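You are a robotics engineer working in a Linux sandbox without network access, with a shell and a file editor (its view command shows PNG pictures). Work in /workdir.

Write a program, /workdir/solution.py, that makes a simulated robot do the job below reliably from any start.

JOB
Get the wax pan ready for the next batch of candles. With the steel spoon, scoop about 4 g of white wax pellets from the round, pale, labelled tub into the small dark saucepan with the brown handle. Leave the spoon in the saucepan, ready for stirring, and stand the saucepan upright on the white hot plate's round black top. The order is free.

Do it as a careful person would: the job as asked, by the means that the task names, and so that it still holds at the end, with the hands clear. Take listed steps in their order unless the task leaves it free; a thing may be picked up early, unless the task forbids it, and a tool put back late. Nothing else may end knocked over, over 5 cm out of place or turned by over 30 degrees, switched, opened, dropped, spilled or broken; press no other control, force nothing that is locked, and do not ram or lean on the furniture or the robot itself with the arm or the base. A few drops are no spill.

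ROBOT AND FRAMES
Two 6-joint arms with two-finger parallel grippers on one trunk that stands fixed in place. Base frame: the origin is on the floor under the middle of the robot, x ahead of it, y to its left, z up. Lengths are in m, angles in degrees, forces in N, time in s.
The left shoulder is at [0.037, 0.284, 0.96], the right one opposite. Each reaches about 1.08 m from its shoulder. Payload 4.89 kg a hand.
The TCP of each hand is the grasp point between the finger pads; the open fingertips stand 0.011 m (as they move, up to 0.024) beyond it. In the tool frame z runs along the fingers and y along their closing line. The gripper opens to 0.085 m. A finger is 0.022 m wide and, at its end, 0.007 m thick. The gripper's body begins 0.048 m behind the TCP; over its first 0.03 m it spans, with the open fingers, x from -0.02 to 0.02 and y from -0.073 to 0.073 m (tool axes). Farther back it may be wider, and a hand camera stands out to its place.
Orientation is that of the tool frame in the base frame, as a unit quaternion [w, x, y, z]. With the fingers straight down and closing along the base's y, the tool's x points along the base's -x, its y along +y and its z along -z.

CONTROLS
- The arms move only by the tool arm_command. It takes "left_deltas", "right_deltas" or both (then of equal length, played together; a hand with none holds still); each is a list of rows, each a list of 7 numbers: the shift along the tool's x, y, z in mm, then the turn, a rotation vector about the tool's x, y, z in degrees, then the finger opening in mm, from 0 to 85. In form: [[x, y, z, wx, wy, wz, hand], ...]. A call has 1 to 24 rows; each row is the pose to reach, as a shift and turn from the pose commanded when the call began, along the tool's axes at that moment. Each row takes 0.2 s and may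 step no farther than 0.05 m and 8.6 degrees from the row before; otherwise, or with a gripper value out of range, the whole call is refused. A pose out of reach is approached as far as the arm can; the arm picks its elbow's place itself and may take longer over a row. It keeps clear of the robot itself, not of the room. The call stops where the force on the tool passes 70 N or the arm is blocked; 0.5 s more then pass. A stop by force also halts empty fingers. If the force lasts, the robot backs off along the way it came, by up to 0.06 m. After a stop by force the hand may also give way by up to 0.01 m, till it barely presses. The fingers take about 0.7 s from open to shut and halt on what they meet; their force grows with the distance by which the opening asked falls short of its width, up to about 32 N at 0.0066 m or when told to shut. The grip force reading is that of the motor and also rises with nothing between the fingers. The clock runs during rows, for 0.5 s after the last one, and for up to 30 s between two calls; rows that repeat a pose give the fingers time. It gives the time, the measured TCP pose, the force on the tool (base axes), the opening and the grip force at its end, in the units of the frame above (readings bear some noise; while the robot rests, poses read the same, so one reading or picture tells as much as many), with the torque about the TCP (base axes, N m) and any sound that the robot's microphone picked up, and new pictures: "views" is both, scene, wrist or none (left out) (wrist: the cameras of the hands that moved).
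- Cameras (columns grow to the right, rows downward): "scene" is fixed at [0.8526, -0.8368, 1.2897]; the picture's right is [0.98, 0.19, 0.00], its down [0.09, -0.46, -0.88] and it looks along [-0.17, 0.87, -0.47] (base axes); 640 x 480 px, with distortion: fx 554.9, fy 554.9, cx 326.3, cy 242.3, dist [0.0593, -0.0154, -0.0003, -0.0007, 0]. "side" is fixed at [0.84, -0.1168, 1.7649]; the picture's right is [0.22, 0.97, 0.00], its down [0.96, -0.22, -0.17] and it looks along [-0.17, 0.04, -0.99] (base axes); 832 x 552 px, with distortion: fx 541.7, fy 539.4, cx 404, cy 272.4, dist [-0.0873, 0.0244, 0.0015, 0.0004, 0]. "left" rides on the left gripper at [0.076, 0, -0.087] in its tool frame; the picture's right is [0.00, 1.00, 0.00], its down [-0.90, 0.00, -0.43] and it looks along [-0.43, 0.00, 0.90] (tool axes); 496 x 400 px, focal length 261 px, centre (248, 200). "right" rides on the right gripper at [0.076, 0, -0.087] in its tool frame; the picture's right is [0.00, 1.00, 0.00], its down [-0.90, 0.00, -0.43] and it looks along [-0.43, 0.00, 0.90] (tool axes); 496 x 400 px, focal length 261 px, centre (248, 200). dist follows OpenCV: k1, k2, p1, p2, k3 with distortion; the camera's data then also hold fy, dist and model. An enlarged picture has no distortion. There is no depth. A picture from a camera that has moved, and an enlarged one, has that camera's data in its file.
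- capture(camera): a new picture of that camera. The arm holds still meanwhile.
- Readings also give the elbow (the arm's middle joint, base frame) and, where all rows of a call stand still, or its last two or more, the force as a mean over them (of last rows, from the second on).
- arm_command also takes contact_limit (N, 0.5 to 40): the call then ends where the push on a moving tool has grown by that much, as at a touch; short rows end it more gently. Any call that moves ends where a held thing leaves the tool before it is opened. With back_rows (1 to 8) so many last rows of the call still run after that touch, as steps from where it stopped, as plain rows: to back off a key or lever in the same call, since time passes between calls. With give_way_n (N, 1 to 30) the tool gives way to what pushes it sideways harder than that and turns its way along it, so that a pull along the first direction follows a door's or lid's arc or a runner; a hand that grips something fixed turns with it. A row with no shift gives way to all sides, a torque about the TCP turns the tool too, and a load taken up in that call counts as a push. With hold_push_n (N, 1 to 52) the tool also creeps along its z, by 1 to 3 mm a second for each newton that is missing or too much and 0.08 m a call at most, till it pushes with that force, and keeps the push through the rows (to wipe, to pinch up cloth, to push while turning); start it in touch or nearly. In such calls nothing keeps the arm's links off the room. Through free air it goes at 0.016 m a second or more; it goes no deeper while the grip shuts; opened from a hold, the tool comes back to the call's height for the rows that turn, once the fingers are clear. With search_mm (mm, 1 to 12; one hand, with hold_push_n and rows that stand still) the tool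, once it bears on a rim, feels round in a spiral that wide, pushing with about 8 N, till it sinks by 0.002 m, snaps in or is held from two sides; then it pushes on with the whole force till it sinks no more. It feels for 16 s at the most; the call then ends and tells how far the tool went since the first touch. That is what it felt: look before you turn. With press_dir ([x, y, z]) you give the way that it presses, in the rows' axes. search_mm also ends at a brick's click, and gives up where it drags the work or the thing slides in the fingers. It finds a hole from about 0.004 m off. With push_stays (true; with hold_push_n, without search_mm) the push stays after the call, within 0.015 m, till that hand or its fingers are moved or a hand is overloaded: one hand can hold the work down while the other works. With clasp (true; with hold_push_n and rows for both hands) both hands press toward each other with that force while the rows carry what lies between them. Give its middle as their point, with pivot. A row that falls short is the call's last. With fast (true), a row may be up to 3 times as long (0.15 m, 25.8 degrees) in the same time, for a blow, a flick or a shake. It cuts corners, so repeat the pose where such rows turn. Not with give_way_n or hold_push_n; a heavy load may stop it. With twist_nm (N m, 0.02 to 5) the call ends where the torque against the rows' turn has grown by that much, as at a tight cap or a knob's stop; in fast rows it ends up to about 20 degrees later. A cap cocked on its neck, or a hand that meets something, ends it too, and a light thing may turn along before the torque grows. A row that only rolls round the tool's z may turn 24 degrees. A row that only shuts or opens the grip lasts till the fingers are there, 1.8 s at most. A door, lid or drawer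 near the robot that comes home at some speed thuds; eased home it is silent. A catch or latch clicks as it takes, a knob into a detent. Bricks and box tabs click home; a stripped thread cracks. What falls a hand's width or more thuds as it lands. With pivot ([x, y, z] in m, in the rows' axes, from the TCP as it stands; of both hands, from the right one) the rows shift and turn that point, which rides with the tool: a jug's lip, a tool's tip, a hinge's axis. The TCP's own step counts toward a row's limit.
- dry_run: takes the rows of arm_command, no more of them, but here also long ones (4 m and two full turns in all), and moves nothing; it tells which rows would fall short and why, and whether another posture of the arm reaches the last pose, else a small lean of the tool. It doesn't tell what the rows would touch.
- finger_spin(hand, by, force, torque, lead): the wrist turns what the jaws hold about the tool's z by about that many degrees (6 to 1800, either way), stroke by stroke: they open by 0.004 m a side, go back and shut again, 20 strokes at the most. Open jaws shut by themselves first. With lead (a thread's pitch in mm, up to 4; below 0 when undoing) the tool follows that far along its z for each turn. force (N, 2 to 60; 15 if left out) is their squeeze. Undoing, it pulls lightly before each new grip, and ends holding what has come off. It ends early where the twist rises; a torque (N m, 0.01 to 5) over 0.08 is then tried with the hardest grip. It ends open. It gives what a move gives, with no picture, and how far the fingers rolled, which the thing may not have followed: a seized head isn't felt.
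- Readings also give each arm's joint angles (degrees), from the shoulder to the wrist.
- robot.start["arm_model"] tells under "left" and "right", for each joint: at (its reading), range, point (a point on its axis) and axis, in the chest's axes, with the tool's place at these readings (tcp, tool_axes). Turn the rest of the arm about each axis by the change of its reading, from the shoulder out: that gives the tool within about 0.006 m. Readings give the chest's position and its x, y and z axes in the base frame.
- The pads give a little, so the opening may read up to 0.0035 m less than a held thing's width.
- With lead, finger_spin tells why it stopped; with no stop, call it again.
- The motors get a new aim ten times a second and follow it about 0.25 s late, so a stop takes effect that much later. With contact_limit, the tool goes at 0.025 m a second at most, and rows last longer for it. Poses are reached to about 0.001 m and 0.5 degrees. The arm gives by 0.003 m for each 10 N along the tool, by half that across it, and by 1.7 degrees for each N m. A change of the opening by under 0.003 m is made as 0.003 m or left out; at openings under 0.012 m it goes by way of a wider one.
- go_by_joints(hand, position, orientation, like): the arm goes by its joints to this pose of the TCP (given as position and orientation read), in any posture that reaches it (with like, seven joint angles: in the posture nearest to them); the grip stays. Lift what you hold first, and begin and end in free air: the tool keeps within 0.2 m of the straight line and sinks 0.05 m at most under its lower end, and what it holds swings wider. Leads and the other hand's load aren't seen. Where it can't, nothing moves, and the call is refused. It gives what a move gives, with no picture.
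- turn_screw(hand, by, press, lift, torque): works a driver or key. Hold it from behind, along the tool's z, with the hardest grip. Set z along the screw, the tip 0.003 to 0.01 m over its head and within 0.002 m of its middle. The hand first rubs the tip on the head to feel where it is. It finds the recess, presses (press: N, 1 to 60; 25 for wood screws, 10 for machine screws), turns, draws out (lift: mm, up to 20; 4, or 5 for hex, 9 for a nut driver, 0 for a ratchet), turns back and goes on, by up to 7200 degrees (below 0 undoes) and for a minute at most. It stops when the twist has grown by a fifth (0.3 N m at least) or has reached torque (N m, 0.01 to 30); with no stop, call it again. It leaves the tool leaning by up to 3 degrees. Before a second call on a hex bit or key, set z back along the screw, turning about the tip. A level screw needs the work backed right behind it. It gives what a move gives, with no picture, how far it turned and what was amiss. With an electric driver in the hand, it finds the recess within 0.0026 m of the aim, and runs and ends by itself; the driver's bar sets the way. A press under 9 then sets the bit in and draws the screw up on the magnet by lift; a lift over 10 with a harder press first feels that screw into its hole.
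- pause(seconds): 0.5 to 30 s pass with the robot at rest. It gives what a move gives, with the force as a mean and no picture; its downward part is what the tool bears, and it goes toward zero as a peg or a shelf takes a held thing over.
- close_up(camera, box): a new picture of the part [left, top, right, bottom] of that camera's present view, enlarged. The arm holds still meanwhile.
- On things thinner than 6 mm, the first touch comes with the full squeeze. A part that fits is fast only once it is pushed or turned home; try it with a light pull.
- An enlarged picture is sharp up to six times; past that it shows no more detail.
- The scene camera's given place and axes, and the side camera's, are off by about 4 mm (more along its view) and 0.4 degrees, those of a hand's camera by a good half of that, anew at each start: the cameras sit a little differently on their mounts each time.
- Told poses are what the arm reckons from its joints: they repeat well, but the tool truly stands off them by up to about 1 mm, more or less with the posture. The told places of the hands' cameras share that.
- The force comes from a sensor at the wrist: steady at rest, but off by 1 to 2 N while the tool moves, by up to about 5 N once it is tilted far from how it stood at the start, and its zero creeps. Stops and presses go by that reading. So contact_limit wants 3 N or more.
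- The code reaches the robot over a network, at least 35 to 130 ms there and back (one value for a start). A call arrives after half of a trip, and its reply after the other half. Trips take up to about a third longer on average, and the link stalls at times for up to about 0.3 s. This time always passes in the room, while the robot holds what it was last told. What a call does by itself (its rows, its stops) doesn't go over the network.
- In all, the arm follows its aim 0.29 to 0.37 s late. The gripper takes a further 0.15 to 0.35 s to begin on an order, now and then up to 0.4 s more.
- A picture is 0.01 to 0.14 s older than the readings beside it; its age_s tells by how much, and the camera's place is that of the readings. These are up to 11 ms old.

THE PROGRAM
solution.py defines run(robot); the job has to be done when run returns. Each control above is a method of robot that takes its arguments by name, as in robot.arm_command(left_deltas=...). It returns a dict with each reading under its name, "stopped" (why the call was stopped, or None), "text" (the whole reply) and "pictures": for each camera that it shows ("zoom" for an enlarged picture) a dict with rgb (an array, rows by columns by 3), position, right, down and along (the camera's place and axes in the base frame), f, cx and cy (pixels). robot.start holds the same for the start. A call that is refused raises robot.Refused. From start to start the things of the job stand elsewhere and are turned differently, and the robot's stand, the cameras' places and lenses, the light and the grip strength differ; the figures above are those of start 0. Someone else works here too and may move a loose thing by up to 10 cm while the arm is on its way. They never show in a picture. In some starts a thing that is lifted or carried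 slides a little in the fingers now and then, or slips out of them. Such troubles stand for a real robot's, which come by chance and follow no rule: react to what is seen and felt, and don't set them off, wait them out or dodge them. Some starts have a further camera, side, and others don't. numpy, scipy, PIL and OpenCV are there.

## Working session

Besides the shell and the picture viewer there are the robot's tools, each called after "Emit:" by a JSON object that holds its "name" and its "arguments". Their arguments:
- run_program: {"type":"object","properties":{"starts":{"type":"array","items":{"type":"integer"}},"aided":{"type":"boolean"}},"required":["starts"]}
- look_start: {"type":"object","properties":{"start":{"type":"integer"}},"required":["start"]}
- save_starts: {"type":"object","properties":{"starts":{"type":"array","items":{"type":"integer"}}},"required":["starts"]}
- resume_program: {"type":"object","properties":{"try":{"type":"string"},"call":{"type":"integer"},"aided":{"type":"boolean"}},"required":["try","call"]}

Start 0 reads:
clock: 0.0
left_position: [0.5864, 0.1936, 1.0839]
left_orientation: [0.0, 0.0, 1.0, 0.0]
left_contact_force: [0.0, 0.0, 0.0]
left_moment: [0.0, 0.0, 0.0]
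left_opening: 0.0852
left_finger_force: 0.0
left_joint angles: [9.8, 9.3, 0.0, 88.5, 97.8, 90.0, 9.8]
left_elbow: [0.1269, 0.401, 1.3792]
right_position: [0.5295, -0.2929, 1.0832]
right_orientation: [0.0, 0.0, 1.0, 0.0]
right_contact_force: [0.0, 0.0, 0.0]
right_moment: [0.0, 0.0, 0.0]
right_opening: 0.0852
right_finger_force: 0.1
right_joint angles: [-0.9, -2.7, 0.0, 101.4, 98.7, 90.0, -0.9]
right_elbow: [0.0401, -0.413, 1.3849]
chest position: [-0.0002, -0.0001, 0.9601]
chest axes: [[1.0, 0.0002, 0.0], [-0.0002, 1.0, 0.0], [0.0, 0.0, 1.0]]
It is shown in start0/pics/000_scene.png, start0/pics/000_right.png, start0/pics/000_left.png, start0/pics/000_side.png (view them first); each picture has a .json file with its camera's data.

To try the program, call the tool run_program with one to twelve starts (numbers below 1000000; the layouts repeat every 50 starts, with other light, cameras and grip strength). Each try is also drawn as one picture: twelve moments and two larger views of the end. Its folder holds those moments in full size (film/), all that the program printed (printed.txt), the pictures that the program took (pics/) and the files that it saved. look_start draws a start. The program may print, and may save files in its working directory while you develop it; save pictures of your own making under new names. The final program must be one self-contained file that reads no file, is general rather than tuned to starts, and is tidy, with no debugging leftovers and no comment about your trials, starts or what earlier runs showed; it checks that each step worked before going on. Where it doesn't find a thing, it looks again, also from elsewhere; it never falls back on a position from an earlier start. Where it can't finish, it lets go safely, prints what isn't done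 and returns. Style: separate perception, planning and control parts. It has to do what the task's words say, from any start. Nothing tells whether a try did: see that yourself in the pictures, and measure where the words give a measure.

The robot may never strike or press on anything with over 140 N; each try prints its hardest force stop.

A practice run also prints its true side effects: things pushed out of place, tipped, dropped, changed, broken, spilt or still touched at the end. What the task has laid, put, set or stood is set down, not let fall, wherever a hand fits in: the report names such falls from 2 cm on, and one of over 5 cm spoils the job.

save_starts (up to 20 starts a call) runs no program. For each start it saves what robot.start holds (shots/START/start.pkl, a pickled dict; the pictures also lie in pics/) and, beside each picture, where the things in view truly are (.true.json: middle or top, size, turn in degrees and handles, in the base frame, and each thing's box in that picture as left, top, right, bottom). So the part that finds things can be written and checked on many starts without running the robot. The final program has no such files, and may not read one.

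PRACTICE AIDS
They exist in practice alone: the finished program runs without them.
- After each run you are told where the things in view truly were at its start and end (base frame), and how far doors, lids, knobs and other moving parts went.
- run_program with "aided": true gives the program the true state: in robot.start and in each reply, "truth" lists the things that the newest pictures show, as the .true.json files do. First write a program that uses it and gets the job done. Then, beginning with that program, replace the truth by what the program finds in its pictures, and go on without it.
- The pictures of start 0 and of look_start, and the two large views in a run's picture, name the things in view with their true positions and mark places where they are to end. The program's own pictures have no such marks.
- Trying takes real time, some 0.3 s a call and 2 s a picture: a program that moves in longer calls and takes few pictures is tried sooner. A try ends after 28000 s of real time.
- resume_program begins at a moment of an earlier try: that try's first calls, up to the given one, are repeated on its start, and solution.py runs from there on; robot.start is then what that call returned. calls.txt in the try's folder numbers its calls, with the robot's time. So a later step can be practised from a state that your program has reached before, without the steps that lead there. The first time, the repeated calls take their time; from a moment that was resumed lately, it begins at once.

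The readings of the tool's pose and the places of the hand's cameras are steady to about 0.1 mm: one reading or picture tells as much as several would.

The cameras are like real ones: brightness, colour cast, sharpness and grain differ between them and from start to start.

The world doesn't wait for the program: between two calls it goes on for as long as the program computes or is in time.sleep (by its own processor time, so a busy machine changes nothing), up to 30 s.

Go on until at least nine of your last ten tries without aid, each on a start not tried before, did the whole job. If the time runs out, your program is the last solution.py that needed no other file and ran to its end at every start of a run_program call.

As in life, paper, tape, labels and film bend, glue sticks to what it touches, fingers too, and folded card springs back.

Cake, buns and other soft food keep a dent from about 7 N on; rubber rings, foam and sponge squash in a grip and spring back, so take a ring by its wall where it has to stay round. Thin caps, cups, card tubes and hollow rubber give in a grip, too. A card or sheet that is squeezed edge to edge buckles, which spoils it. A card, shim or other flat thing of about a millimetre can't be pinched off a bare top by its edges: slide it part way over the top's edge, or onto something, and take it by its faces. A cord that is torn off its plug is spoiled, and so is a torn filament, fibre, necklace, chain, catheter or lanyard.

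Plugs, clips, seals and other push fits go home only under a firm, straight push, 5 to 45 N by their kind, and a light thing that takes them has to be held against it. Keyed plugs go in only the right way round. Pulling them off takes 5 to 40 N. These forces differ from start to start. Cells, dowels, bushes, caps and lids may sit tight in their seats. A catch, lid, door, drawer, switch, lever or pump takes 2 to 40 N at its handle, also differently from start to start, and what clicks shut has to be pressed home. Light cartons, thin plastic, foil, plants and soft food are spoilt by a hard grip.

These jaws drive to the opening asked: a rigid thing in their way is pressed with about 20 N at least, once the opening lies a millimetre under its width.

```bash
cd /workdir; ls -laR . | head -50; cat start0/pics/*.json; nproc; free -g; python3 -c "import cv2,numpy,scipy,sys;print(cv2.__version__,numpy.__version__,scipy.__version__,sys.version)"; pip list 2>/dev/null
```

```text
.:
total 16
drwxr-xr-x  4 agent agent 4096 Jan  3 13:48 .
drwxr-xr-x 22 root  root  4096 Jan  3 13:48 ..
drwxr-xr-x  2 agent agent 4096 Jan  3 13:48 pics
drwxr-xr-x  3 agent agent 4096 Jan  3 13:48 start0

./pics:
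total 8
drwxr-xr-x 2 agent agent 4096 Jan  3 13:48 .
drwxr-xr-x 4 agent agent 4096 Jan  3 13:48 ..

./start0:
total 12
drwxr-xr-x 3 agent agent 4096 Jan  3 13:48 .
drwxr-xr-x 4 agent agent 4096 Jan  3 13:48 ..
drwxr-xr-x 2 agent agent 4096 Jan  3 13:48 pics

./start0/pics:
total 1700
drwxr-xr-x 2 agent agent   4096 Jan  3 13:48 .
drwxr-xr-x 3 agent agent   4096 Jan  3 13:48 ..
-rw-r--r-- 1 agent agent    196 Jan  1  1970 000_left.json
-rw-r--r-- 1 agent agent 313745 Jan  1  1970 000_left.png
-rw-r--r-- 1 agent agent    197 Jan  1  1970 000_right.json
-rw-r--r-- 1 agent agent 272840 Jan  1  1970 000_right.png
-rw-r--r-- 1 agent agent    276 Jan  1  1970 000_scene.json
-rw-r--r-- 1 agent agent 493850 Jan  1  1970 000_scene.png
-rw-r--r-- 1 agent agent    272 Jan  1  1970 000_side.json
-rw-r--r-- 1 agent agent 628212 Jan  1  1970 000_side.png
{"position": [0.5114, 0.1935, 1.1705], "right": [-0.001, 1.0, -0.0007], "down": [0.9028, 0.0012, 0.4301], "along": [0.4301, -0.0002, -0.9028], "f": 260.7, "cx": 248.0, "cy": 200.0, "age_s": 0.027}{"position": [0.4531, -0.2928, 1.1707], "right": [-0.0015, 1.0, -0.0006], "down": [0.9031, 0.0016, 0.4295], "along": [0.4295, 0.0001, -0.9031], "f": 260.7, "cx": 248.0, "cy": 200.0, "age_s": 0.028}{"position": [0.8526, -0.8368, 1.2897], "right": [0.9821, 0.1882, 0.0], "down": [0.0883, -0.461, -0.883], "along": [-0.1662, 0.8672, -0.4693], "f": 554.9, "cx": 326.3, "cy": 242.3, "fy": 554.9, "dist": [0.0593, -0.0154, -0.0003, -0.0007, 0], "model": "radial", "age_s": 0.095}{"position": [0.84, -0.1168, 1.7649], "right": [0.2223, 0.975, 0.0], "down": [0.9605, -0.219, -0.1716], "along": [-0.1673, 0.0382, -0.9852], "f": 541.7, "cx": 404.0, "cy": 272.4, "fy": 539.4, "dist": [-0.0873, 0.0244, 0.0015, 0.0004, 0], "model": "radial", "age_s": 0.105}2
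               total        used        free      shared  buff/cache   available
Mem:               3           0           3           0           0           3
Swap:              0           0           0
4.12.0 2.3.5 1.16.1 3.13.15 (main, Aug  5 2026, 12:25:43) [GCC 15.3.0]
```

View /workdir/start0/pics/000_scene.png

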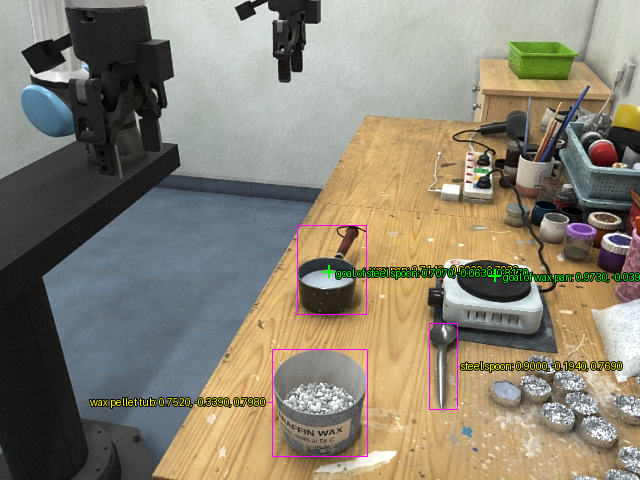

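View /workdir/start0/pics/000_side.png

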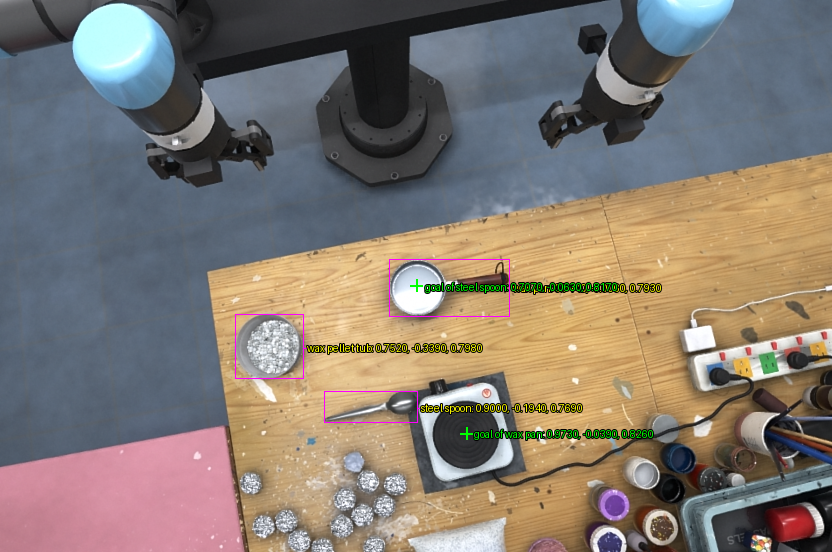

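View /workdir/start0/pics/000_left.png

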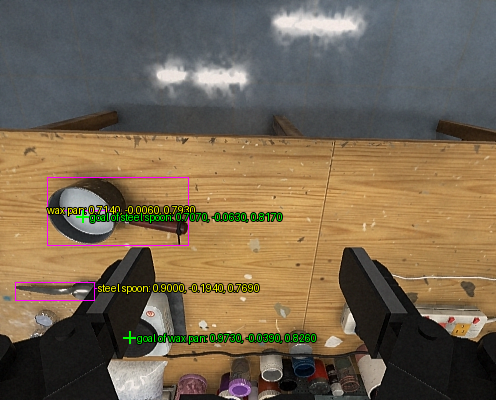

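View /workdir/start0/pics/000_right.png

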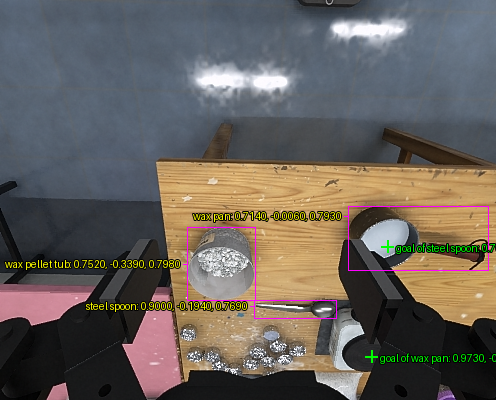

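Emit:
{"name": "save_starts", "arguments": {"starts": [0,1,2,3,4,5,6,7,8,9,10,11,12,13,14,15,16,17,18,19]}}

```text
shots/0: start.pkl, pics/000_scene.true.json, pics/000_right.true.json, pics/000_left.true.json, pics/000_side.true.json
shots/1: start.pkl, pics/000_scene.true.json, pics/000_right.true.json, pics/000_left.true.json, pics/000_side.true.json
shots/2: start.pkl, pics/000_scene.true.json, pics/000_right.true.json, pics/000_left.true.json, pics/000_side.true.json
shots/3: start.pkl, pics/000_scene.true.json, pics/000_right.true.json, pics/000_left.true.json, pics/000_side.true.json
shots/4: start.pkl, pics/000_scene.true.json, pics/000_right.true.json, pics/000_left.true.json, pics/000_side.true.json
shots/5: start.pkl, pics/000_scene.true.json, pics/000_right.true.json, pics/000_left.true.json, pics/000_side.true.json
shots/6: start.pkl, pics/000_scene.true.json, pics/000_right.true.json, pics/000_left.true.json, pics/000_side.true.json
shots/7: start.pkl, pics/000_scene.true.json, pics/000_right.true.json, pics/000_left.true.json, pics/000_side.true.json
shots/8: start.pkl, pics/000_scene.true.json, pics/000_right.true.json, pics/000_left.true.json, pics/000_side.true.json
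shots/9: start.pkl, pics/000_scene.true.json, pics/000_right.true.json, pics/000_left.true.json, pics/000_side.true.json
shots/10: start.pkl, pics/000_scene.true.json, pics/000_right.true.json, pics/000_left.true.json, pics/000_side.true.json
shots/11: start.pkl, pics/000_scene.true.json, pics/000_right.true.json, pics/000_left.true.json, pics/000_side.true.json
shots/12: start.pkl, pics/000_scene.true.json, pics/000_right.true.json, pics/000_left.true.json, pics/000_side.true.json
shots/13: start.pkl, pics/000_scene.true.json, pics/000_right.true.json, pics/000_left.true.json, pics/000_side.true.json
shots/14: start.pkl, pics/000_scene.true.json, pics/000_right.true.json, pics/000_left.true.json, pics/000_side.true.json
shots/15: start.pkl, pics/000_scene.true.json, pics/000_right.true.json, pics/000_left.true.json, pics/000_side.true.json
shots/16: start.pkl, pics/000_scene.true.json, pics/000_right.true.json, pics/000_left.true.json, pics/000_side.true.json
shots/17: start.pkl, pics/000_scene.true.json, pics/000_right.true.json, pics/000_left.true.json, pics/000_side.true.json
shots/18: start.pkl, pics/000_scene.true.json, pics/000_right.true.json, pics/000_left.true.json, pics/000_side.true.json
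shots/19: start.pkl, pics/000_scene.true.json, pics/000_right.true.json, pics/000_left.true.json, pics/000_side.true.json
```

```bash
cd /workdir; ls shots/0/pics shots/1/pics; cat shots/0/pics/000_scene.true.json; echo; python3 -c "
import pickle
d=pickle.load(open('shots/0/start.pkl','rb'))
for k,v in d.items():
    if k=='pictures':
        for c,p in v.items(): print(c,{a:(b if a!='rgb' else b.shape) for a,b in p.items()})
    else: print(k,repr(v))
"
```

```text
shots/0/pics:
000_left.json
000_left.png
000_left.true.json
000_right.json
000_right.png
000_right.true.json
000_scene.json
000_scene.png
000_scene.true.json
000_side.json
000_side.png
000_side.true.json

shots/1/pics:
000_left.json
000_left.png
000_left.true.json
000_right.json
000_right.png
000_right.true.json
000_scene.json
000_scene.png
000_scene.true.json
000_side.json
000_side.png
000_side.true.json
{"time_s": 0.0, "things": [{"name": "steel spoon", "centre": [0.9, -0.194, 0.769], "size": [0.172, 0.041, 0.017], "yaw": -91.0, "tilt": 14, "foot_top_z": [0.755, 0.783], "box": [429, 323, 457, 409]}, {"name": "wax pellet tub", "centre": [0.752, -0.339, 0.798], "size": [0.112, 0.109, 0.075], "yaw": -12.0, "tilt": 0, "foot_top_z": [0.76, 0.835], "box": [272, 349, 367, 456]}, {"name": "wax pan", "centre": [0.714, -0.006, 0.793], "size": [0.213, 0.098, 0.066], "yaw": 83.0, "tilt": 0, "foot_top_z": [0.76, 0.826], "handles": [[0.72, 0.05, 0.811]], "box": [297, 225, 366, 314]}, {"name": "hot plate ring", "top": [0.973, -0.039, 0.826], "size": [0.11, 0.11], "yaw": -91.0}]}
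stopped None
text 'clock: 0.0\nleft_position: [0.5864, 0.1936, 1.0839]\nleft_orientation: [0.0, 0.0, 1.0, 0.0]\nleft_contact_force: [0.0, 0.0, 0.0]\nleft_moment: [0.0, 0.0, 0.0]\nleft_opening: 0.0852\nleft_finger_force: 0.0\nleft_joint angles: [9.8, 9.3, 0.0, 88.5, 97.8, 90.0, 9.8]\nleft_elbow: [0.1269, 0.401, 1.3792]\nright_position: [0.5295, -0.2929, 1.0832]\nright_orientation: [0.0, 0.0, 1.0, 0.0]\nright_contact_force: [0.0, 0.0, 0.0]\nright_moment: [0.0, 0.0, 0.0]\nright_opening: 0.0852\nright_finger_force: 0.1\nright_joint angles: [-0.9, -2.7, 0.0, 101.4, 98.7, 90.0, -0.9]\nright_elbow: [0.0401, -0.413, 1.3849]\nchest position: [-0.0002, -0.0001, 0.9601]\nchest axes: [[1.0, 0.0002, 0.0], [-0.0002, 1.0, 0.0], [0.0, 0.0, 1.0]]'
clock 0.0
left_position [0.5864, 0.1936, 1.0839]
left_orientation [0.0, 0.0, 1.0, 0.0]
left_contact_force [0.0, 0.0, 0.0]
left_moment [0.0, 0.0, 0.0]
left_opening 0.0852
left_finger_force 0.0
left_joint angles [9.8, 9.3, 0.0, 88.5, 97.8, 90.0, 9.8]
left_elbow [0.1269, 0.401, 1.3792]
right_position [0.5295, -0.2929, 1.0832]
right_orientation [0.0, 0.0, 1.0, 0.0]
right_contact_force [0.0, 0.0, 0.0]
right_moment [0.0, 0.0, 0.0]
right_opening 0.0852
right_finger_force 0.1
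right_joint angles [-0.9, -2.7, 0.0, 101.4, 98.7, 90.0, -0.9]
right_elbow [0.0401, -0.413, 1.3849]
chest position [-0.0002, -0.0001, 0.9601]
chest axes [[1.0, 0.0002, 0.0], [-0.0002, 1.0, 0.0], [0.0, 0.0, 1.0]]
scene {'position': array([ 0.8526, -0.8368,  1.2897]), 'right': array([0.9821, 0.1882, 0.    ]), 'down': array([ 0.0883, -0.461 , -0.883 ]), 'along': array([-0.1662,  0.8672, -0.4693]), 'f': 554.9, 'cx': 326.3, 'cy': 242.3, 'fy': 554.9, 'dist': array([ 0.0593, -0.0154, -0.0003, -0.0007,  0.    ]), 'model': 'radial', 'age_s': 0.095, 'rgb': (480, 640, 3)}
right {'position': array([ 0.4531, -0.2928,  1.1707]), 'right': array([-1.5e-03,  1.0e+00, -6.0e-04]), 'down': array([0.9031, 0.0016, 0.4295]), 'along': array([ 4.295e-01,  1.000e-04, -9.031e-01]), 'f': 260.7, 'cx': 248.0, 'cy': 200.0, 'age_s': 0.028, 'rgb': (400, 496, 3)}
left {'position': array([0.5114, 0.1935, 1.1705]), 'right': array([-1.e-03,  1.e+00, -7.e-04]), 'down': array([0.9028, 0.0012, 0.4301]), 'along': array([ 4.301e-01, -2.000e-04, -9.028e-01]), 'f': 260.7, 'cx': 248.0, 'cy': 200.0, 'age_s': 0.027, 'rgb': (400, 496, 3)}
side {'position': array([ 0.84  , -0.1168,  1.7649]), 'right': array([0.2223, 0.975 , 0.    ]), 'down': array([ 0.9605, -0.219 , -0.1716]), 'along': array([-0.1673,  0.0382, -0.9852]), 'f': 541.7, 'cx': 404.0, 'cy': 272.4, 'fy': 539.4, 'dist': array([-0.0873,  0.0244,  0.0015,  0.0004,  0.    ]), 'model': 'radial', 'age_s': 0.105, 'rgb': (552, 832, 3)}
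arm_model {'left': {'at': [9.77, 9.33, 0.0, 88.5, 97.81, 89.99, 9.78], 'range': [[-170.0, 170.0], [-95.0, 112.0], [0.0, 0.0], [2.0, 164.0], [-66.0, 273.0], [-170.0, 170.0], [-175.0, 175.0]], 'point': [[0.06, 0.42, 0.0], [0.0366, 0.284, 0.0], [0.0366, 0.284, 0.0], [0.1267, 0.4014, 0.4194], [0.5094, 0.3355, 0.366], [0.4879, 0.2103, 0.366], [0.5864, 0.1934, 0.266]], 'axis': [[0.0, 0.0, -1.0], [0.1697, 0.9855, 0.0], [0.0, 0.0, 0.0], [0.1697, 0.9855, 0.0], [-0.1697, -0.9855, 0.0], [0.9855, -0.1697, -0.0002], [0.0003, 0.0001, 1.0]], 'slides': [False, False, False, False, False, False, False], 'tcp': [0.5863, 0.1933, 0.1239], 'tool_axes': [[-1.0, -0.0001, 0.0003], [-0.0001, 1.0, -0.0001], [-0.0003, -0.0001, -1.0]]}, 'right': {'at': [-0.87, -2.7, 0.0, 101.4, 98.67, 89.99, -0.9], 'range': [[-170.0, 170.0], [-95.0, 112.0], [0.0, 0.0], [2.0, 164.0], [-66.0, 273.0], [-170.0, 170.0], [-175.0, 175.0]], 'point': [[0.06, -0.42, 0.0], [0.0621, -0.282, 0.0], [0.0621, -0.282, 0.0], [0.0401, -0.4127, 0.4245], [0.4275, -0.4186, 0.3653], [0.4294, -0.2916, 0.3653], [0.5294, -0.2931, 0.2652]], 'axis': [[0.0, 0.0, 1.0], [0.0152, 0.9999, 0.0], [0.0, 0.0, 0.0], [0.0152, 0.9999, 0.0], [-0.0152, -0.9999, 0.0], [-0.9999, 0.0152, 0.0004], [-0.0004, 0.0001, -1.0]], 'slides': [False, False, False, False, False, False, False], 'tcp': [0.5293, -0.2931, 0.1232], 'tool_axes': [[-1.0, -0.0005, 0.0004], [-0.0005, 1.0, 0.0001], [-0.0004, 0.0001, -1.0]]}}
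```

Emit:
{"name": "save_starts", "arguments": {"starts": [20,21,22,23,24,25,26,27,28,29,30,31,32,33,34,35,36,37,38,39]}}

```text
shots/20: start.pkl, pics/000_scene.true.json, pics/000_right.true.json, pics/000_left.true.json, pics/000_side.true.json
shots/21: start.pkl, pics/000_scene.true.json, pics/000_right.true.json, pics/000_left.true.json, pics/000_side.true.json
shots/22: start.pkl, pics/000_scene.true.json, pics/000_right.true.json, pics/000_left.true.json, pics/000_side.true.json
shots/23: start.pkl, pics/000_scene.true.json, pics/000_right.true.json, pics/000_left.true.json, pics/000_side.true.json
shots/24: start.pkl, pics/000_scene.true.json, pics/000_right.true.json, pics/000_left.true.json, pics/000_side.true.json
shots/25: start.pkl, pics/000_scene.true.json, pics/000_right.true.json, pics/000_left.true.json, pics/000_side.true.json
shots/26: start.pkl, pics/000_scene.true.json, pics/000_right.true.json, pics/000_left.true.json, pics/000_side.true.json
shots/27: start.pkl, pics/000_scene.true.json, pics/000_right.true.json, pics/000_left.true.json, pics/000_side.true.json
shots/28: start.pkl, pics/000_scene.true.json, pics/000_right.true.json, pics/000_left.true.json, pics/000_side.true.json
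shots/29: start.pkl, pics/000_scene.true.json, pics/000_right.true.json, pics/000_left.true.json, pics/000_side.true.json
shots/30: start.pkl, pics/000_scene.true.json, pics/000_right.true.json, pics/000_left.true.json, pics/000_side.true.json
shots/31: start.pkl, pics/000_scene.true.json, pics/000_right.true.json, pics/000_left.true.json, pics/000_side.true.json
shots/32: start.pkl, pics/000_scene.true.json, pics/000_right.true.json, pics/000_left.true.json, pics/000_side.true.json
shots/33: start.pkl, pics/000_scene.true.json, pics/000_right.true.json, pics/000_left.true.json, pics/000_side.true.json
shots/34: start.pkl, pics/000_scene.true.json, pics/000_right.true.json, pics/000_left.true.json, pics/000_side.true.json
shots/35: start.pkl, pics/000_scene.true.json, pics/000_right.true.json, pics/000_left.true.json, pics/000_side.true.json
shots/36: start.pkl, pics/000_scene.true.json, pics/000_right.true.json, pics/000_left.true.json, pics/000_side.true.json
shots/37: start.pkl, pics/000_scene.true.json, pics/000_right.true.json, pics/000_left.true.json, pics/000_side.true.json
shots/38: start.pkl, pics/000_scene.true.json, pics/000_right.true.json, pics/000_left.true.json, pics/000_side.true.json
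shots/39: start.pkl, pics/000_scene.true.json, pics/000_right.true.json, pics/000_left.true.json, pics/000_side.true.json
```

```bash
cd /workdir; cat > summ.py <<'E'
import pickle,json,glob,os
for s in range(40):
    d=pickle.load(open(f'shots/{s}/start.pkl','rb'))
    th={}
    for f in sorted(glob.glob(f'shots/{s}/pics/*.true.json')):
        for t in json.load(open(f))['things']: th[t['name']]=t
    print(s,list(d['pictures']), 'L',d['left_position'],'R',d['right_position'],'chest',d['chest position'], 'scene',d['pictures']['scene']['position'])
    for n,t in th.items():
        print('    ',n,{k:v for k,v in t.items() if k not in('name','box')})
E
python3 summ.py | cut -c1-260 | head -110
```

```text
0 ['scene', 'right', 'left', 'side'] L [0.5864, 0.1936, 1.0839] R [0.5295, -0.2929, 1.0832] chest [-0.0002, -0.0001, 0.9601] scene [ 0.8526 -0.8368  1.2897]
     steel spoon {'centre': [0.9, -0.194, 0.769], 'size': [0.172, 0.041, 0.017], 'yaw': -91.0, 'tilt': 14, 'foot_top_z': [0.755, 0.783]}
     wax pellet tub {'centre': [0.752, -0.339, 0.798], 'size': [0.112, 0.109, 0.075], 'yaw': -12.0, 'tilt': 0, 'foot_top_z': [0.76, 0.835]}
     wax pan {'centre': [0.714, -0.006, 0.793], 'size': [0.213, 0.098, 0.066], 'yaw': 83.0, 'tilt': 0, 'foot_top_z': [0.76, 0.826], 'handles': [[0.72, 0.05, 0.811]]}
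     hot plate ring {'top': [0.973, -0.039, 0.826], 'size': [0.11, 0.11], 'yaw': -91.0}
1 ['scene', 'right', 'left', 'side'] L [0.503, 0.3308, 1.1115] R [0.5182, -0.2133, 1.0465] chest [-0.0001, 0.0, 0.9599] scene [ 0.8225 -0.7945  1.2284]
     steel spoon {'centre': [0.835, -0.109, 0.769], 'size': [0.172, 0.041, 0.017], 'yaw': -89.0, 'tilt': 14, 'foot_top_z': [0.755, 0.783]}
     wax pellet tub {'centre': [0.767, -0.27, 0.798], 'size': [0.112, 0.109, 0.075], 'yaw': -172.0, 'tilt': 0, 'foot_top_z': [0.76, 0.835]}
     wax pan {'centre': [0.635, 0.223, 0.793], 'size': [0.213, 0.098, 0.066], 'yaw': 3.0, 'tilt': 0, 'foot_top_z': [0.76, 0.826], 'handles': [[0.691, 0.226, 0.811]]}
     hot plate ring {'top': [0.905, 0.047, 0.826], 'size': [0.11, 0.11], 'yaw': -90.0}
2 ['scene', 'right', 'left', 'side'] L [0.5783, 0.1804, 1.1421] R [0.5735, -0.3139, 1.1463] chest [-0.0001, -0.0002, 0.96] scene [0.7475 0.6554 1.2177]
     steel spoon {'centre': [0.829, -0.201, 0.769], 'size': [0.172, 0.041, 0.017], 'yaw': -96.0, 'tilt': 14, 'foot_top_z': [0.755, 0.783]}
     wax pellet tub {'centre': [0.702, -0.305, 0.798], 'size': [0.112, 0.109, 0.075], 'yaw': -147.0, 'tilt': 0, 'foot_top_z': [0.76, 0.835]}
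     wax pan {'centre': [0.64, -0.029, 0.793], 'size': [0.213, 0.098, 0.066], 'yaw': -140.0, 'tilt': 0, 'foot_top_z': [0.76, 0.826], 'handles': [[0.596, -0.065, 0.811]]}
     hot plate ring {'top': [0.916, -0.054, 0.826], 'size': [0.11, 0.11], 'yaw': -97.0}
3 ['scene', 'right', 'left', 'side'] L [0.5279, 0.1887, 1.1032] R [0.594, -0.2961, 1.0805] chest [-0.0001, -0.0, 0.9602] scene [0.242  1.0024 1.3542]
     steel spoon {'centre': [0.866, -0.174, 0.769], 'size': [0.172, 0.041, 0.017], 'yaw': -93.0, 'tilt': 14, 'foot_top_z': [0.755, 0.783]}
     wax pellet tub {'centre': [0.612, -0.255, 0.798], 'size': [0.112, 0.109, 0.075], 'yaw': -75.0, 'tilt': 0, 'foot_top_z': [0.76, 0.835]}
     wax pan {'centre': [0.698, 0.148, 0.793], 'size': [0.213, 0.098, 0.066], 'yaw': 66.0, 'tilt': 0, 'foot_top_z': [0.76, 0.826], 'handles': [[0.721, 0.2, 0.811]]}
     hot plate ring {'top': [0.946, -0.023, 0.826], 'size': [0.11, 0.11], 'yaw': -94.0}
4 ['scene', 'right', 'left', 'side'] L [0.4982, 0.256, 1.1378] R [0.5436, -0.1383, 1.0543] chest [-0.0001, 0.0001, 0.96] scene [ 0.9554 -0.7864  1.2106]
     steel spoon {'centre': [0.837, -0.093, 0.769], 'size': [0.172, 0.041, 0.017], 'yaw': -86.0, 'tilt': 14, 'foot_top_z': [0.755, 0.783]}
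     wax pellet tub {'centre': [0.608, -0.304, 0.798], 'size': [0.112, 0.109, 0.075], 'yaw': -87.0, 'tilt': 0, 'foot_top_z': [0.76, 0.835]}
     wax pan {'centre': [0.686, 0.322, 0.793], 'size': [0.213, 0.098, 0.066], 'yaw': 47.0, 'tilt': 0, 'foot_top_z': [0.76, 0.826], 'handles': [[0.725, 0.363, 0.811]]}
     hot plate ring {'top': [0.897, 0.067, 0.826], 'size': [0.11, 0.11], 'yaw': -86.0}
     hot plate knob {'centre': [0.811, 0.033, 0.792], 'handles': [[0.809, 0.033, 0.792]], 'moves': 'turns', 'axis': [0.99, 0.11, 0.0], 'pivot': [0.823, 0.034, 0.792], 'now': 0.0, 'shut_open': [0.0, 240.0]}
5 ['scene', 'right', 'left', 'side'] L [0.6705, 0.3038, 1.0857] R [0.5373, -0.1595, 1.0616] chest [-0.0001, -0.0001, 0.9602] scene [1.0017 0.7831 1.198 ]
     steel spoon {'centre': [0.899, -0.067, 0.769], 'size': [0.172, 0.041, 0.017], 'yaw': -84.0, 'tilt': 14, 'foot_top_z': [0.755, 0.783]}
     wax pellet tub {'centre': [0.682, -0.035, 0.798], 'size': [0.112, 0.109, 0.075], 'yaw': 173.0, 'tilt': 0, 'foot_top_z': [0.76, 0.835]}
     wax pan {'centre': [0.743, 0.155, 0.793], 'size': [0.213, 0.098, 0.066], 'yaw': -177.0, 'tilt': 0, 'foot_top_z': [0.76, 0.826], 'handles': [[0.686, 0.152, 0.811]]}
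     hot plate ring {'top': [0.955, 0.095, 0.826], 'size': [0.11, 0.11], 'yaw': -85.0}
     hot plate knob {'centre': [0.87, 0.059, 0.792], 'handles': [[0.868, 0.058, 0.792]], 'moves': 'turns', 'axis': [0.99, 0.13, 0.0], 'pivot': [0.882, 0.06, 0.792], 'now': 0.0, 'shut_open': [0.0, 240.0]}
     phone charger {'centre': [0.832, 0.553, 0.771], 'size': [0.056, 0.058, 0.022], 'yaw': -87.0, 'tilt': 0, 'foot_top_z': [0.76, 0.782]}
     hot plate cord {'centre': [1.004, 0.385, 0.798], 'corners': [[1.048, 0.151, 0.788], [0.933, 0.614, 0.817], [0.922, 0.614, 0.809], [1.025, 0.137, 0.787]], 'top_z': 0.821}
6 ['scene', 'right', 'left', 'side'] L [0.535, 0.3577, 1.1456] R [0.5378, -0.1553, 1.0783] chest [0.0, -0.0, 0.96] scene [ 0.854  -0.7183  1.2403]
     steel spoon {'centre': [0.866, -0.012, 0.769], 'size': [0.172, 0.041, 0.017], 'yaw': -84.0, 'tilt': 14, 'foot_top_z': [0.755, 0.783]}
     wax pellet tub {'centre': [0.633, -0.177, 0.798], 'size': [0.112, 0.109, 0.075], 'yaw': 50.0, 'tilt': 0, 'foot_top_z': [0.76, 0.835]}
     wax pan {'centre': [0.676, 0.21, 0.793], 'size': [0.213, 0.098, 0.066], 'yaw': -121.0, 'tilt': 0, 'foot_top_z': [0.76, 0.826], 'handles': [[0.647, 0.161, 0.811]]}
     hot plate ring {'top': [0.919, 0.151, 0.826], 'size': [0.11, 0.11], 'yaw': -84.0}
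7 ['scene', 'right', 'left', 'side'] L [0.5156, 0.3683, 1.139] R [0.542, -0.1407, 1.0759] chest [-0.0001, -0.0001, 0.9598] scene [ 0.9815 -0.6765  1.1256]
     steel spoon {'centre': [0.916, -0.086, 0.769], 'size': [0.172, 0.041, 0.017], 'yaw': -88.0, 'tilt': 14, 'foot_top_z': [0.755, 0.783]}
     wax pellet tub {'centre': [0.683, -0.024, 0.798], 'size': [0.112, 0.109, 0.075], 'yaw': -96.0, 'tilt': 0, 'foot_top_z': [0.76, 0.835]}
     wax pan {'centre': [0.733, 0.294, 0.793], 'size': [0.213, 0.098, 0.066], 'yaw': 76.0, 'tilt': 0, 'foot_top_z': [0.76, 0.826], 'handles': [[0.747, 0.349, 0.811]]}
     hot plate ring {'top': [0.983, 0.072, 0.826], 'size': [0.11, 0.11], 'yaw': -89.0}
8 ['scene', 'right', 'left', 'side'] L [0.577, 0.2845, 1.1409] R [0.5411, -0.1459, 1.0649] chest [-0.0, -0.0, 0.9599] scene [1.0015 1.1096 1.3629]
     steel spoon {'centre': [0.92, -0.018, 0.769], 'size': [0.172, 0.041, 0.017], 'yaw': -85.0, 'tilt': 14, 'foot_top_z': [0.755, 0.783]}
     wax pellet tub {'centre': [0.714, -0.093, 0.798], 'size': [0.112, 0.109, 0.075], 'yaw': 94.0, 'tilt': 0, 'foot_top_z': [0.76, 0.835]}
     wax pan {'centre': [0.749, 0.092, 0.793], 'size': [0.213, 0.098, 0.066], 'yaw': 94.0, 'tilt': 0, 'foot_top_z': [0.76, 0.826], 'handles': [[0.745, 0.149, 0.811]]}
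     hot plate ring {'top': [0.977, 0.143, 0.826], 'size': [0.11, 0.11], 'yaw': -86.0}
9 ['scene', 'right', 'left', 'side'] L [0.5721, 0.2456, 1.0857] R [0.6477, -0.2869, 1.0661] chest [-0.0001, -0.0001, 0.9597] scene [0.2924 0.6429 1.3003]
     steel spoon {'centre': [0.865, -0.242, 0.769], 'size': [0.172, 0.041, 0.017], 'yaw': -94.0, 'tilt': 14, 'foot_top_z': [0.755, 0.783]}
     wax pellet tub {'centre': [0.617, -0.095, 0.798], 'size': [0.112, 0.109, 0.075], 'yaw': -101.0, 'tilt': 0, 'foot_top_z': [0.76, 0.835]}
     wax pan {'centre': [0.69, 0.15, 0.793], 'size': [0.213, 0.098, 0.066], 'yaw': 88.0, 'tilt': 0, 'foot_top_z': [0.76, 0.826], 'handles': [[0.692, 0.207, 0.811]]}
     hot plate ring {'top': [0.947, -0.092, 0.826], 'size': [0.11, 0.11], 'yaw': -95.0}
     hot plate knob {'centre': [0.858, -0.113, 0.792], 'handles': [[0.856, -0.113, 0.792]], 'moves': 'turns', 'axis': [1.0, -0.04, 0.0], 'pivot': [0.87, -0.114, 0.792], 'now': 0.0, 'shut_open': [0.0, 240.0]}
     wax-filled foil mould {'centre': [0.945, -0.293, 0.767], 'size': [0.039, 0.039, 0.014], 'yaw': 88.0, 'tilt': 0, 'foot_top_z': [0.76, 0.774]}
     hot plate {'centre': [0.943, -0.089, 0.794], 'size': [0.141, 0.149, 0.064], 'yaw': -92.0, 'tilt': 0, 'foot_top_z': [0.762, 0.825]}
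10 ['scene', 'right', 'left', 'side'] L [0.5119, 0.2278, 1.0952] R [0.4813, -0.2874, 1.0994] chest [-0.0002, -0.0, 0.96] scene [ 1.2073 -0.7143  1.1465]
     steel spoon {'centre': [0.888, -0.157, 0.769], 'size': [0.172, 0.041, 0.017], 'yaw': -90.0, 'tilt': 14, 'foot_top_z': [0.755, 0.783]}
     wax pellet tub {'centre': [0.754, -0.236, 0.798], 'size': [0.112, 0.109, 0.075], 'yaw': -79.0, 'tilt': 0, 'foot_top_z': [0.76, 0.835]}
     wax pan {'centre': [0.736, 0.043, 0.793], 'size': [0.213, 0.098, 0.066], 'yaw': 113.0, 'tilt': 0, 'foot_top_z': [0.76, 0.826], 'handles': [[0.714, 0.095, 0.811]]}
     hot plate ring {'top': [0.958, -0.001, 0.826], 'size': [0.11, 0.11], 'yaw': -90.0}
11 ['scene', 'right', 'left', 'side'] L [0.6287, 0.1707, 1.0927] R [0.6571, -0.3357, 1.0653] chest [-0.0001, 0.0, 0.96] scene [ 1.1872 -0.6508  1.1761]
     steel spoon {'centre': [0.864, -0.159, 0.769], 'size': [0.172, 0.041, 0.017], 'yaw': -92.0, 'tilt': 14, 'foot_top_z': [0.755, 0.783]}
     wax pellet tub {'centre': [0.649, -0.227, 0.798], 'size': [0.112, 0.109, 0.075], 'yaw': 103.0, 'tilt': 0, 'foot_top_z': [0.76, 0.835]}
     wax pan {'centre': [0.701, -0.003, 0.793], 'size': [0.213, 0.098, 0.066], 'yaw': 69.0, 'tilt': 0, 'foot_top_z': [0.76, 0.826], 'handles': [[0.721, 0.05, 0.811]]}
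     hot plate ring {'top': [0.942, -0.006, 0.826], 'size': [0.11, 0.11], 'yaw': -93.0}
     foil mould {'centre': [0.938, -0.395, 0.767], 'size': [0.039, 0.039, 0.014], 'yaw': 55.0, 'tilt': 0, 'foot_top_z': [0.76, 0.774]}
     hot plate knob {'centre': [0.853, -0.03, 0.792], 'handles': [[0.851, -0.03, 0.792]], 'moves': 'turns', 'axis': [1.0, -0.01, 0.0], 'pivot': [0.865, -0.031, 0.792], 'now': 0.0, 'shut_open': [0.0, 240.0]}
     wax-filled foil mould {'centre': [0.946, -0.207, 0.767], 'size': [0.039, 0.039, 0.014], 'yaw': 90.0, 'tilt': 0, 'foot_top_z': [0.76, 0.774]}
12 ['scene', 'right', 'left', 'side'] L [0.55, 0.259, 1.1189] R [0.5289, -0.186, 1.1228] chest [-0.0001, -0.0001, 0.96] scene [ 1.0139 -0.8099  1.2456]
     steel spoon {'centre': [0.901, -0.23, 0.769], 'size': [0.172, 0.041, 0.017], 'yaw': -95.0, 'tilt': 14, 'foot_top_z': [0.755, 0.783]}
     wax pellet tub {'centre': [0.689, -0.28, 0.798], 'size': [0.112, 0.109, 0.075], 'yaw': -1.0, 'tilt': 0, 'foot_top_z': [0.76, 0.835]}
     wax pan {'centre': [0.722, 0.14, 0.793], 'size': [0.213, 0.098, 0.066], 'yaw': -144.0, 'tilt': 0, 'foot_top_z': [0.76, 0.826], 'handles': [[0.676, 0.106, 0.811]]}
     hot plate ring {'top': [0.987, -0.082, 0.826], 'size': [0.11, 0.11], 'yaw': -96.0}
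13 ['scene', 'right', 'left', 'side'] L [0.5945, 0.2205, 1.0559] R [0.5734, -0.2009, 1.0507] chest [0.0001, -0.0001, 0.96] scene [ 1.0983 -0.7263  1.1317]
     steel spoon {'centre': [0.827, -0.215, 0.769], 'size': [0.172, 0.041, 0.017], 'yaw': -95.0, 'tilt': 14, 'foot_top_z': [0.755, 0.783]}
     wax pellet tub {'centre': [0.592, -0.25, 0.798], 'size': [0.112, 0.109, 0.075], 'yaw': 9.0, 'tilt': 0, 'foot_top_z': [0.76, 0.835]}
     wax pan {'centre': [0.713, 0.181, 0.793], 'size': [0.213, 0.098, 0.066], 'yaw': 60.0, 'tilt': 0, 'foot_top_z': [0.76, 0.826], 'handles': [[0.741, 0.23, 0.811]]}
     hot plate ring {'top': [0.912, -0.066, 0.826], 'size': [0.11, 0.11], 'yaw': -96.0}
     hot plate knob {'centre': [0.822, -0.086, 0.792], 'handles': [[0.82, -0.086, 0.792]], 'moves': 'turns', 'axis': [1.0, -0.05, 0.0], 'pivot': [0.834, -0.087, 0.792], 'now': 0.0, 'shut_open': [0.0, 240.0]}
     wax-filled foil mould {'centre': [0.906, -0.267, 0.767], 'size': [0.039, 0.039, 0.014], 'yaw': 87.0, 'tilt': 0, 'foot_top_z': [0.76, 0.774]}
     hot plate {'centre': [0.907, -0.064, 0.794], 'size': [0.141, 0.149, 0.064], 'yaw': -93.0, 'tilt': 0, 'foot_top_z': [0.762, 0.825]}
     phone charger {'centre': [0.877, 0.407, 0.771], 'size': [0.056, 0.058, 0.022], 'yaw': -98.0, 'tilt': 0, 'foot_top_z': [0.76, 0.782]}
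14 ['scene', 'right', 'left', 'side'] L [0.5955, 0.2772, 1.0584] R [0.5917, -0.2354, 1.0952] chest [0.0001, 0.0, 0.9603] scene [ 1.0251 -0.7426  1.23  ]
     steel spoon {'centre': [0.899, -0.218, 0.769], 'size': [0.172, 0.041, 0.017], 'yaw': -96.0, 'tilt': 14, 'foot_top_z': [0.755, 0.783]}
     wax pellet tub {'centre': [0.705, -0.02, 0.798], 'size': [0.112, 0.109, 0.075], 'yaw': 16.0, 'tilt': 0, 'foot_top_z': [0.76, 0.835]}
     wax pan {'centre': [0.767, 0.245, 0.793], 'size': [0.213, 0.098, 0.066], 'yaw': 75.0, 'tilt': 0, 'foot_top_z': [0.76, 0.826], 'handles': [[0.782, 0.3, 0.811]]}
     hot plate ring {'top': [0.985, -0.07, 0.826], 'size': [0.11, 0.11], 'yaw': -96.0}
15 ['scene', 'right', 'left', 'side'] L [0.5313, 0.18, 1.0731] R [0.5127, -0.227, 1.147] chest [-0.0001, -0.0001, 0.9599] scene [ 1.182  -0.6489  1.25  ]
     steel spoon {'centre': [0.853, -0.231, 0.769], 'size': [0.172, 0.041, 0.017], 'yaw': -94.0, 'tilt': 14, 'foot_top_z': [0.755, 0.783]}
     wax pellet tub {'centre': [0.735, -0.28, 0.798], 'size': [0.112, 0.109, 0.075], 'yaw': -46.0, 'tilt': 0, 'foot_top_z': [0.76, 0.835]}
     wax pan {'centre': [0.669, 0.073, 0.793], 'size': [0.213, 0.098, 0.066], 'yaw': 53.0, 'tilt': 0, 'foot_top_z': [0.76, 0.826], 'handles': [[0.703, 0.118, 0.811]]}
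     hot plate ring {'top': [0.935, -0.081, 0.826], 'size': [0.11, 0.11], 'yaw': -94.0}
16 ['scene', 'right', 'left', 'side'] L [0.5832, 0.1409, 1.0754] R [0.5756, -0.3194, 1.0748] chest [-0.0001, 0.0, 0.96] scene [ 0.9376 -0.9068  1.0997]
     steel spoon {'centre': [0.895, -0.207, 0.769], 'size': [0.172, 0.041, 0.017], 'yaw': -94.0, 'tilt': 14, 'foot_top_z': [0.755, 0.783]}
     wax pellet tub {'centre': [0.669, -0.281, 0.798], 'size': [0.112, 0.109, 0.075], 'yaw': -170.0, 'tilt': 0, 'foot_top_z': [0.76, 0.835]}
     wax pan {'centre': [0.697, 0.024, 0.793], 'size': [0.213, 0.098, 0.066], 'yaw': -37.0, 'tilt': 0, 'foot_top_z': [0.76, 0.826], 'handles': [[0.742, -0.01, 0.811]]}
     hot plate ring {'top': [0.978, -0.058, 0.826], 'size': [0.11, 0.11], 'yaw': -95.0}
17 ['scene', 'right', 'left', 'side'] L [0.5441, 0.239, 1.0657] R [0.533, -0.1743, 1.0556] chest [-0.0, -0.0001, 0.96] scene [0.0613 0.5436 1.1145]
     steel spoon {'centre': [0.873, -0.002, 0.769], 'size': [0.172, 0.041, 0.017], 'yaw': -84.0, 'tilt': 14, 'foot_top_z': [0.755, 0.783]}
     wax pellet tub {'centre': [0.759, -0.115, 0.798], 'size': [0.112, 0.109, 0.075], 'yaw': -149.0, 'tilt': 0, 'foot_top_z': [0.76, 0.835]}
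     wax pan {'centre': [0.596, 0.154, 0.793], 'size': [0.213, 0.098, 0.066], 'yaw': 89.0, 'tilt': 0, 'foot_top_z': [0.76, 0.826], 'handles': [[0.597, 0.211, 0.811]]}
     hot plate ring {'top': [0.928, 0.159, 0.826], 'size': [0.11, 0.11], 'yaw': -85.0}
     hot plate knob {'centre': [0.844, 0.123, 0.792], 'handles': [[0.842, 0.123, 0.792]], 'moves': 'turns', 'axis': [0.99, 0.13, 0.0], 'pivot': [0.856, 0.124, 0.792], 'now': 0.0, 'shut_open': [0.0, 240.0]}
18 ['scene', 'right', 'left', 'side'] L [0.6055, 0.1988, 1.1237] R [0.6823, -0.3477, 1.0736] chest [-0.0001, 0.0, 0.96] scene [0.4019 0.7262 1.133 ]
     steel spoon {'centre': [0.847, -0.272, 0.769], 'size': [0.172, 0.041, 0.017], 'yaw': -96.0, 'tilt': 14, 'foot_top_z': [0.755, 0.783]}
     wax pellet tub {'centre': [0.601, -0.256, 0.798], 'size': [0.112, 0.109, 0.075], 'yaw': 86.0, 'tilt': 0, 'foot_top_z': [0.76, 0.835]}
     wax pan {'centre': [0.697, 0.127, 0.793], 'size': [0.213, 0.098, 0.066], 'yaw': -115.0, 'tilt': 0, 'foot_top_z': [0.76, 0.826], 'handles': [[0.673, 0.075, 0.811]]}
     hot plate ring {'top': [0.935, -0.126, 0.826], 'size': [0.11, 0.11], 'yaw': -97.0}Traceback (most recent call last):
  File "/workdir/summ.py", line 9, in <module>
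    print('    ',n,{k:v for k,v in t.items() if k not in('name','box')})
    ~~~~~^^^^^^^^^^^^^^^^^^^^^^^^^^^^^^^^^^^^^^^^^^^^^^^^^^^^^^^^^^^^^^^
BrokenPipeError: [Errno 32] Broken pipe
```

```bash
cd /workdir; mkdir -p tmp; cat > mont.py <<'E'
import pickle,cv2,numpy as np,sys
def mont(ims,cols,size=None):
    if size: ims=[cv2.resize(i,size,interpolation=cv2.INTER_AREA) for i in ims]
    while len(ims)%cols: ims.append(np.zeros_like(ims[0]))
    return np.vstack([np.hstack(ims[i:i+cols]) for i in range(0,len(ims),cols)])
if __name__=='__main__':
    cam=sys.argv[1]; a,b=int(sys.argv[2]),int(sys.argv[3])
    ims=[]
    for s in range(a,b):
        d=pickle.load(open(f'shots/{s}/start.pkl','rb'))
        if cam in d['pictures']:
            im=cv2.resize(d['pictures'][cam]['rgb'][...,::-1].copy(),(480,360),interpolation=cv2.INTER_AREA)
            cv2.putText(im,str(s),(5,25),0,0.9,(0,255,255),2); ims.append(im)
    cv2.imwrite(sys.argv[4],mont(ims,4))
E
python3 mont.py scene 0 12 tmp/m1.png; python3 mont.py side 0 12 tmp/m2.png
```

```text
(no output)
```

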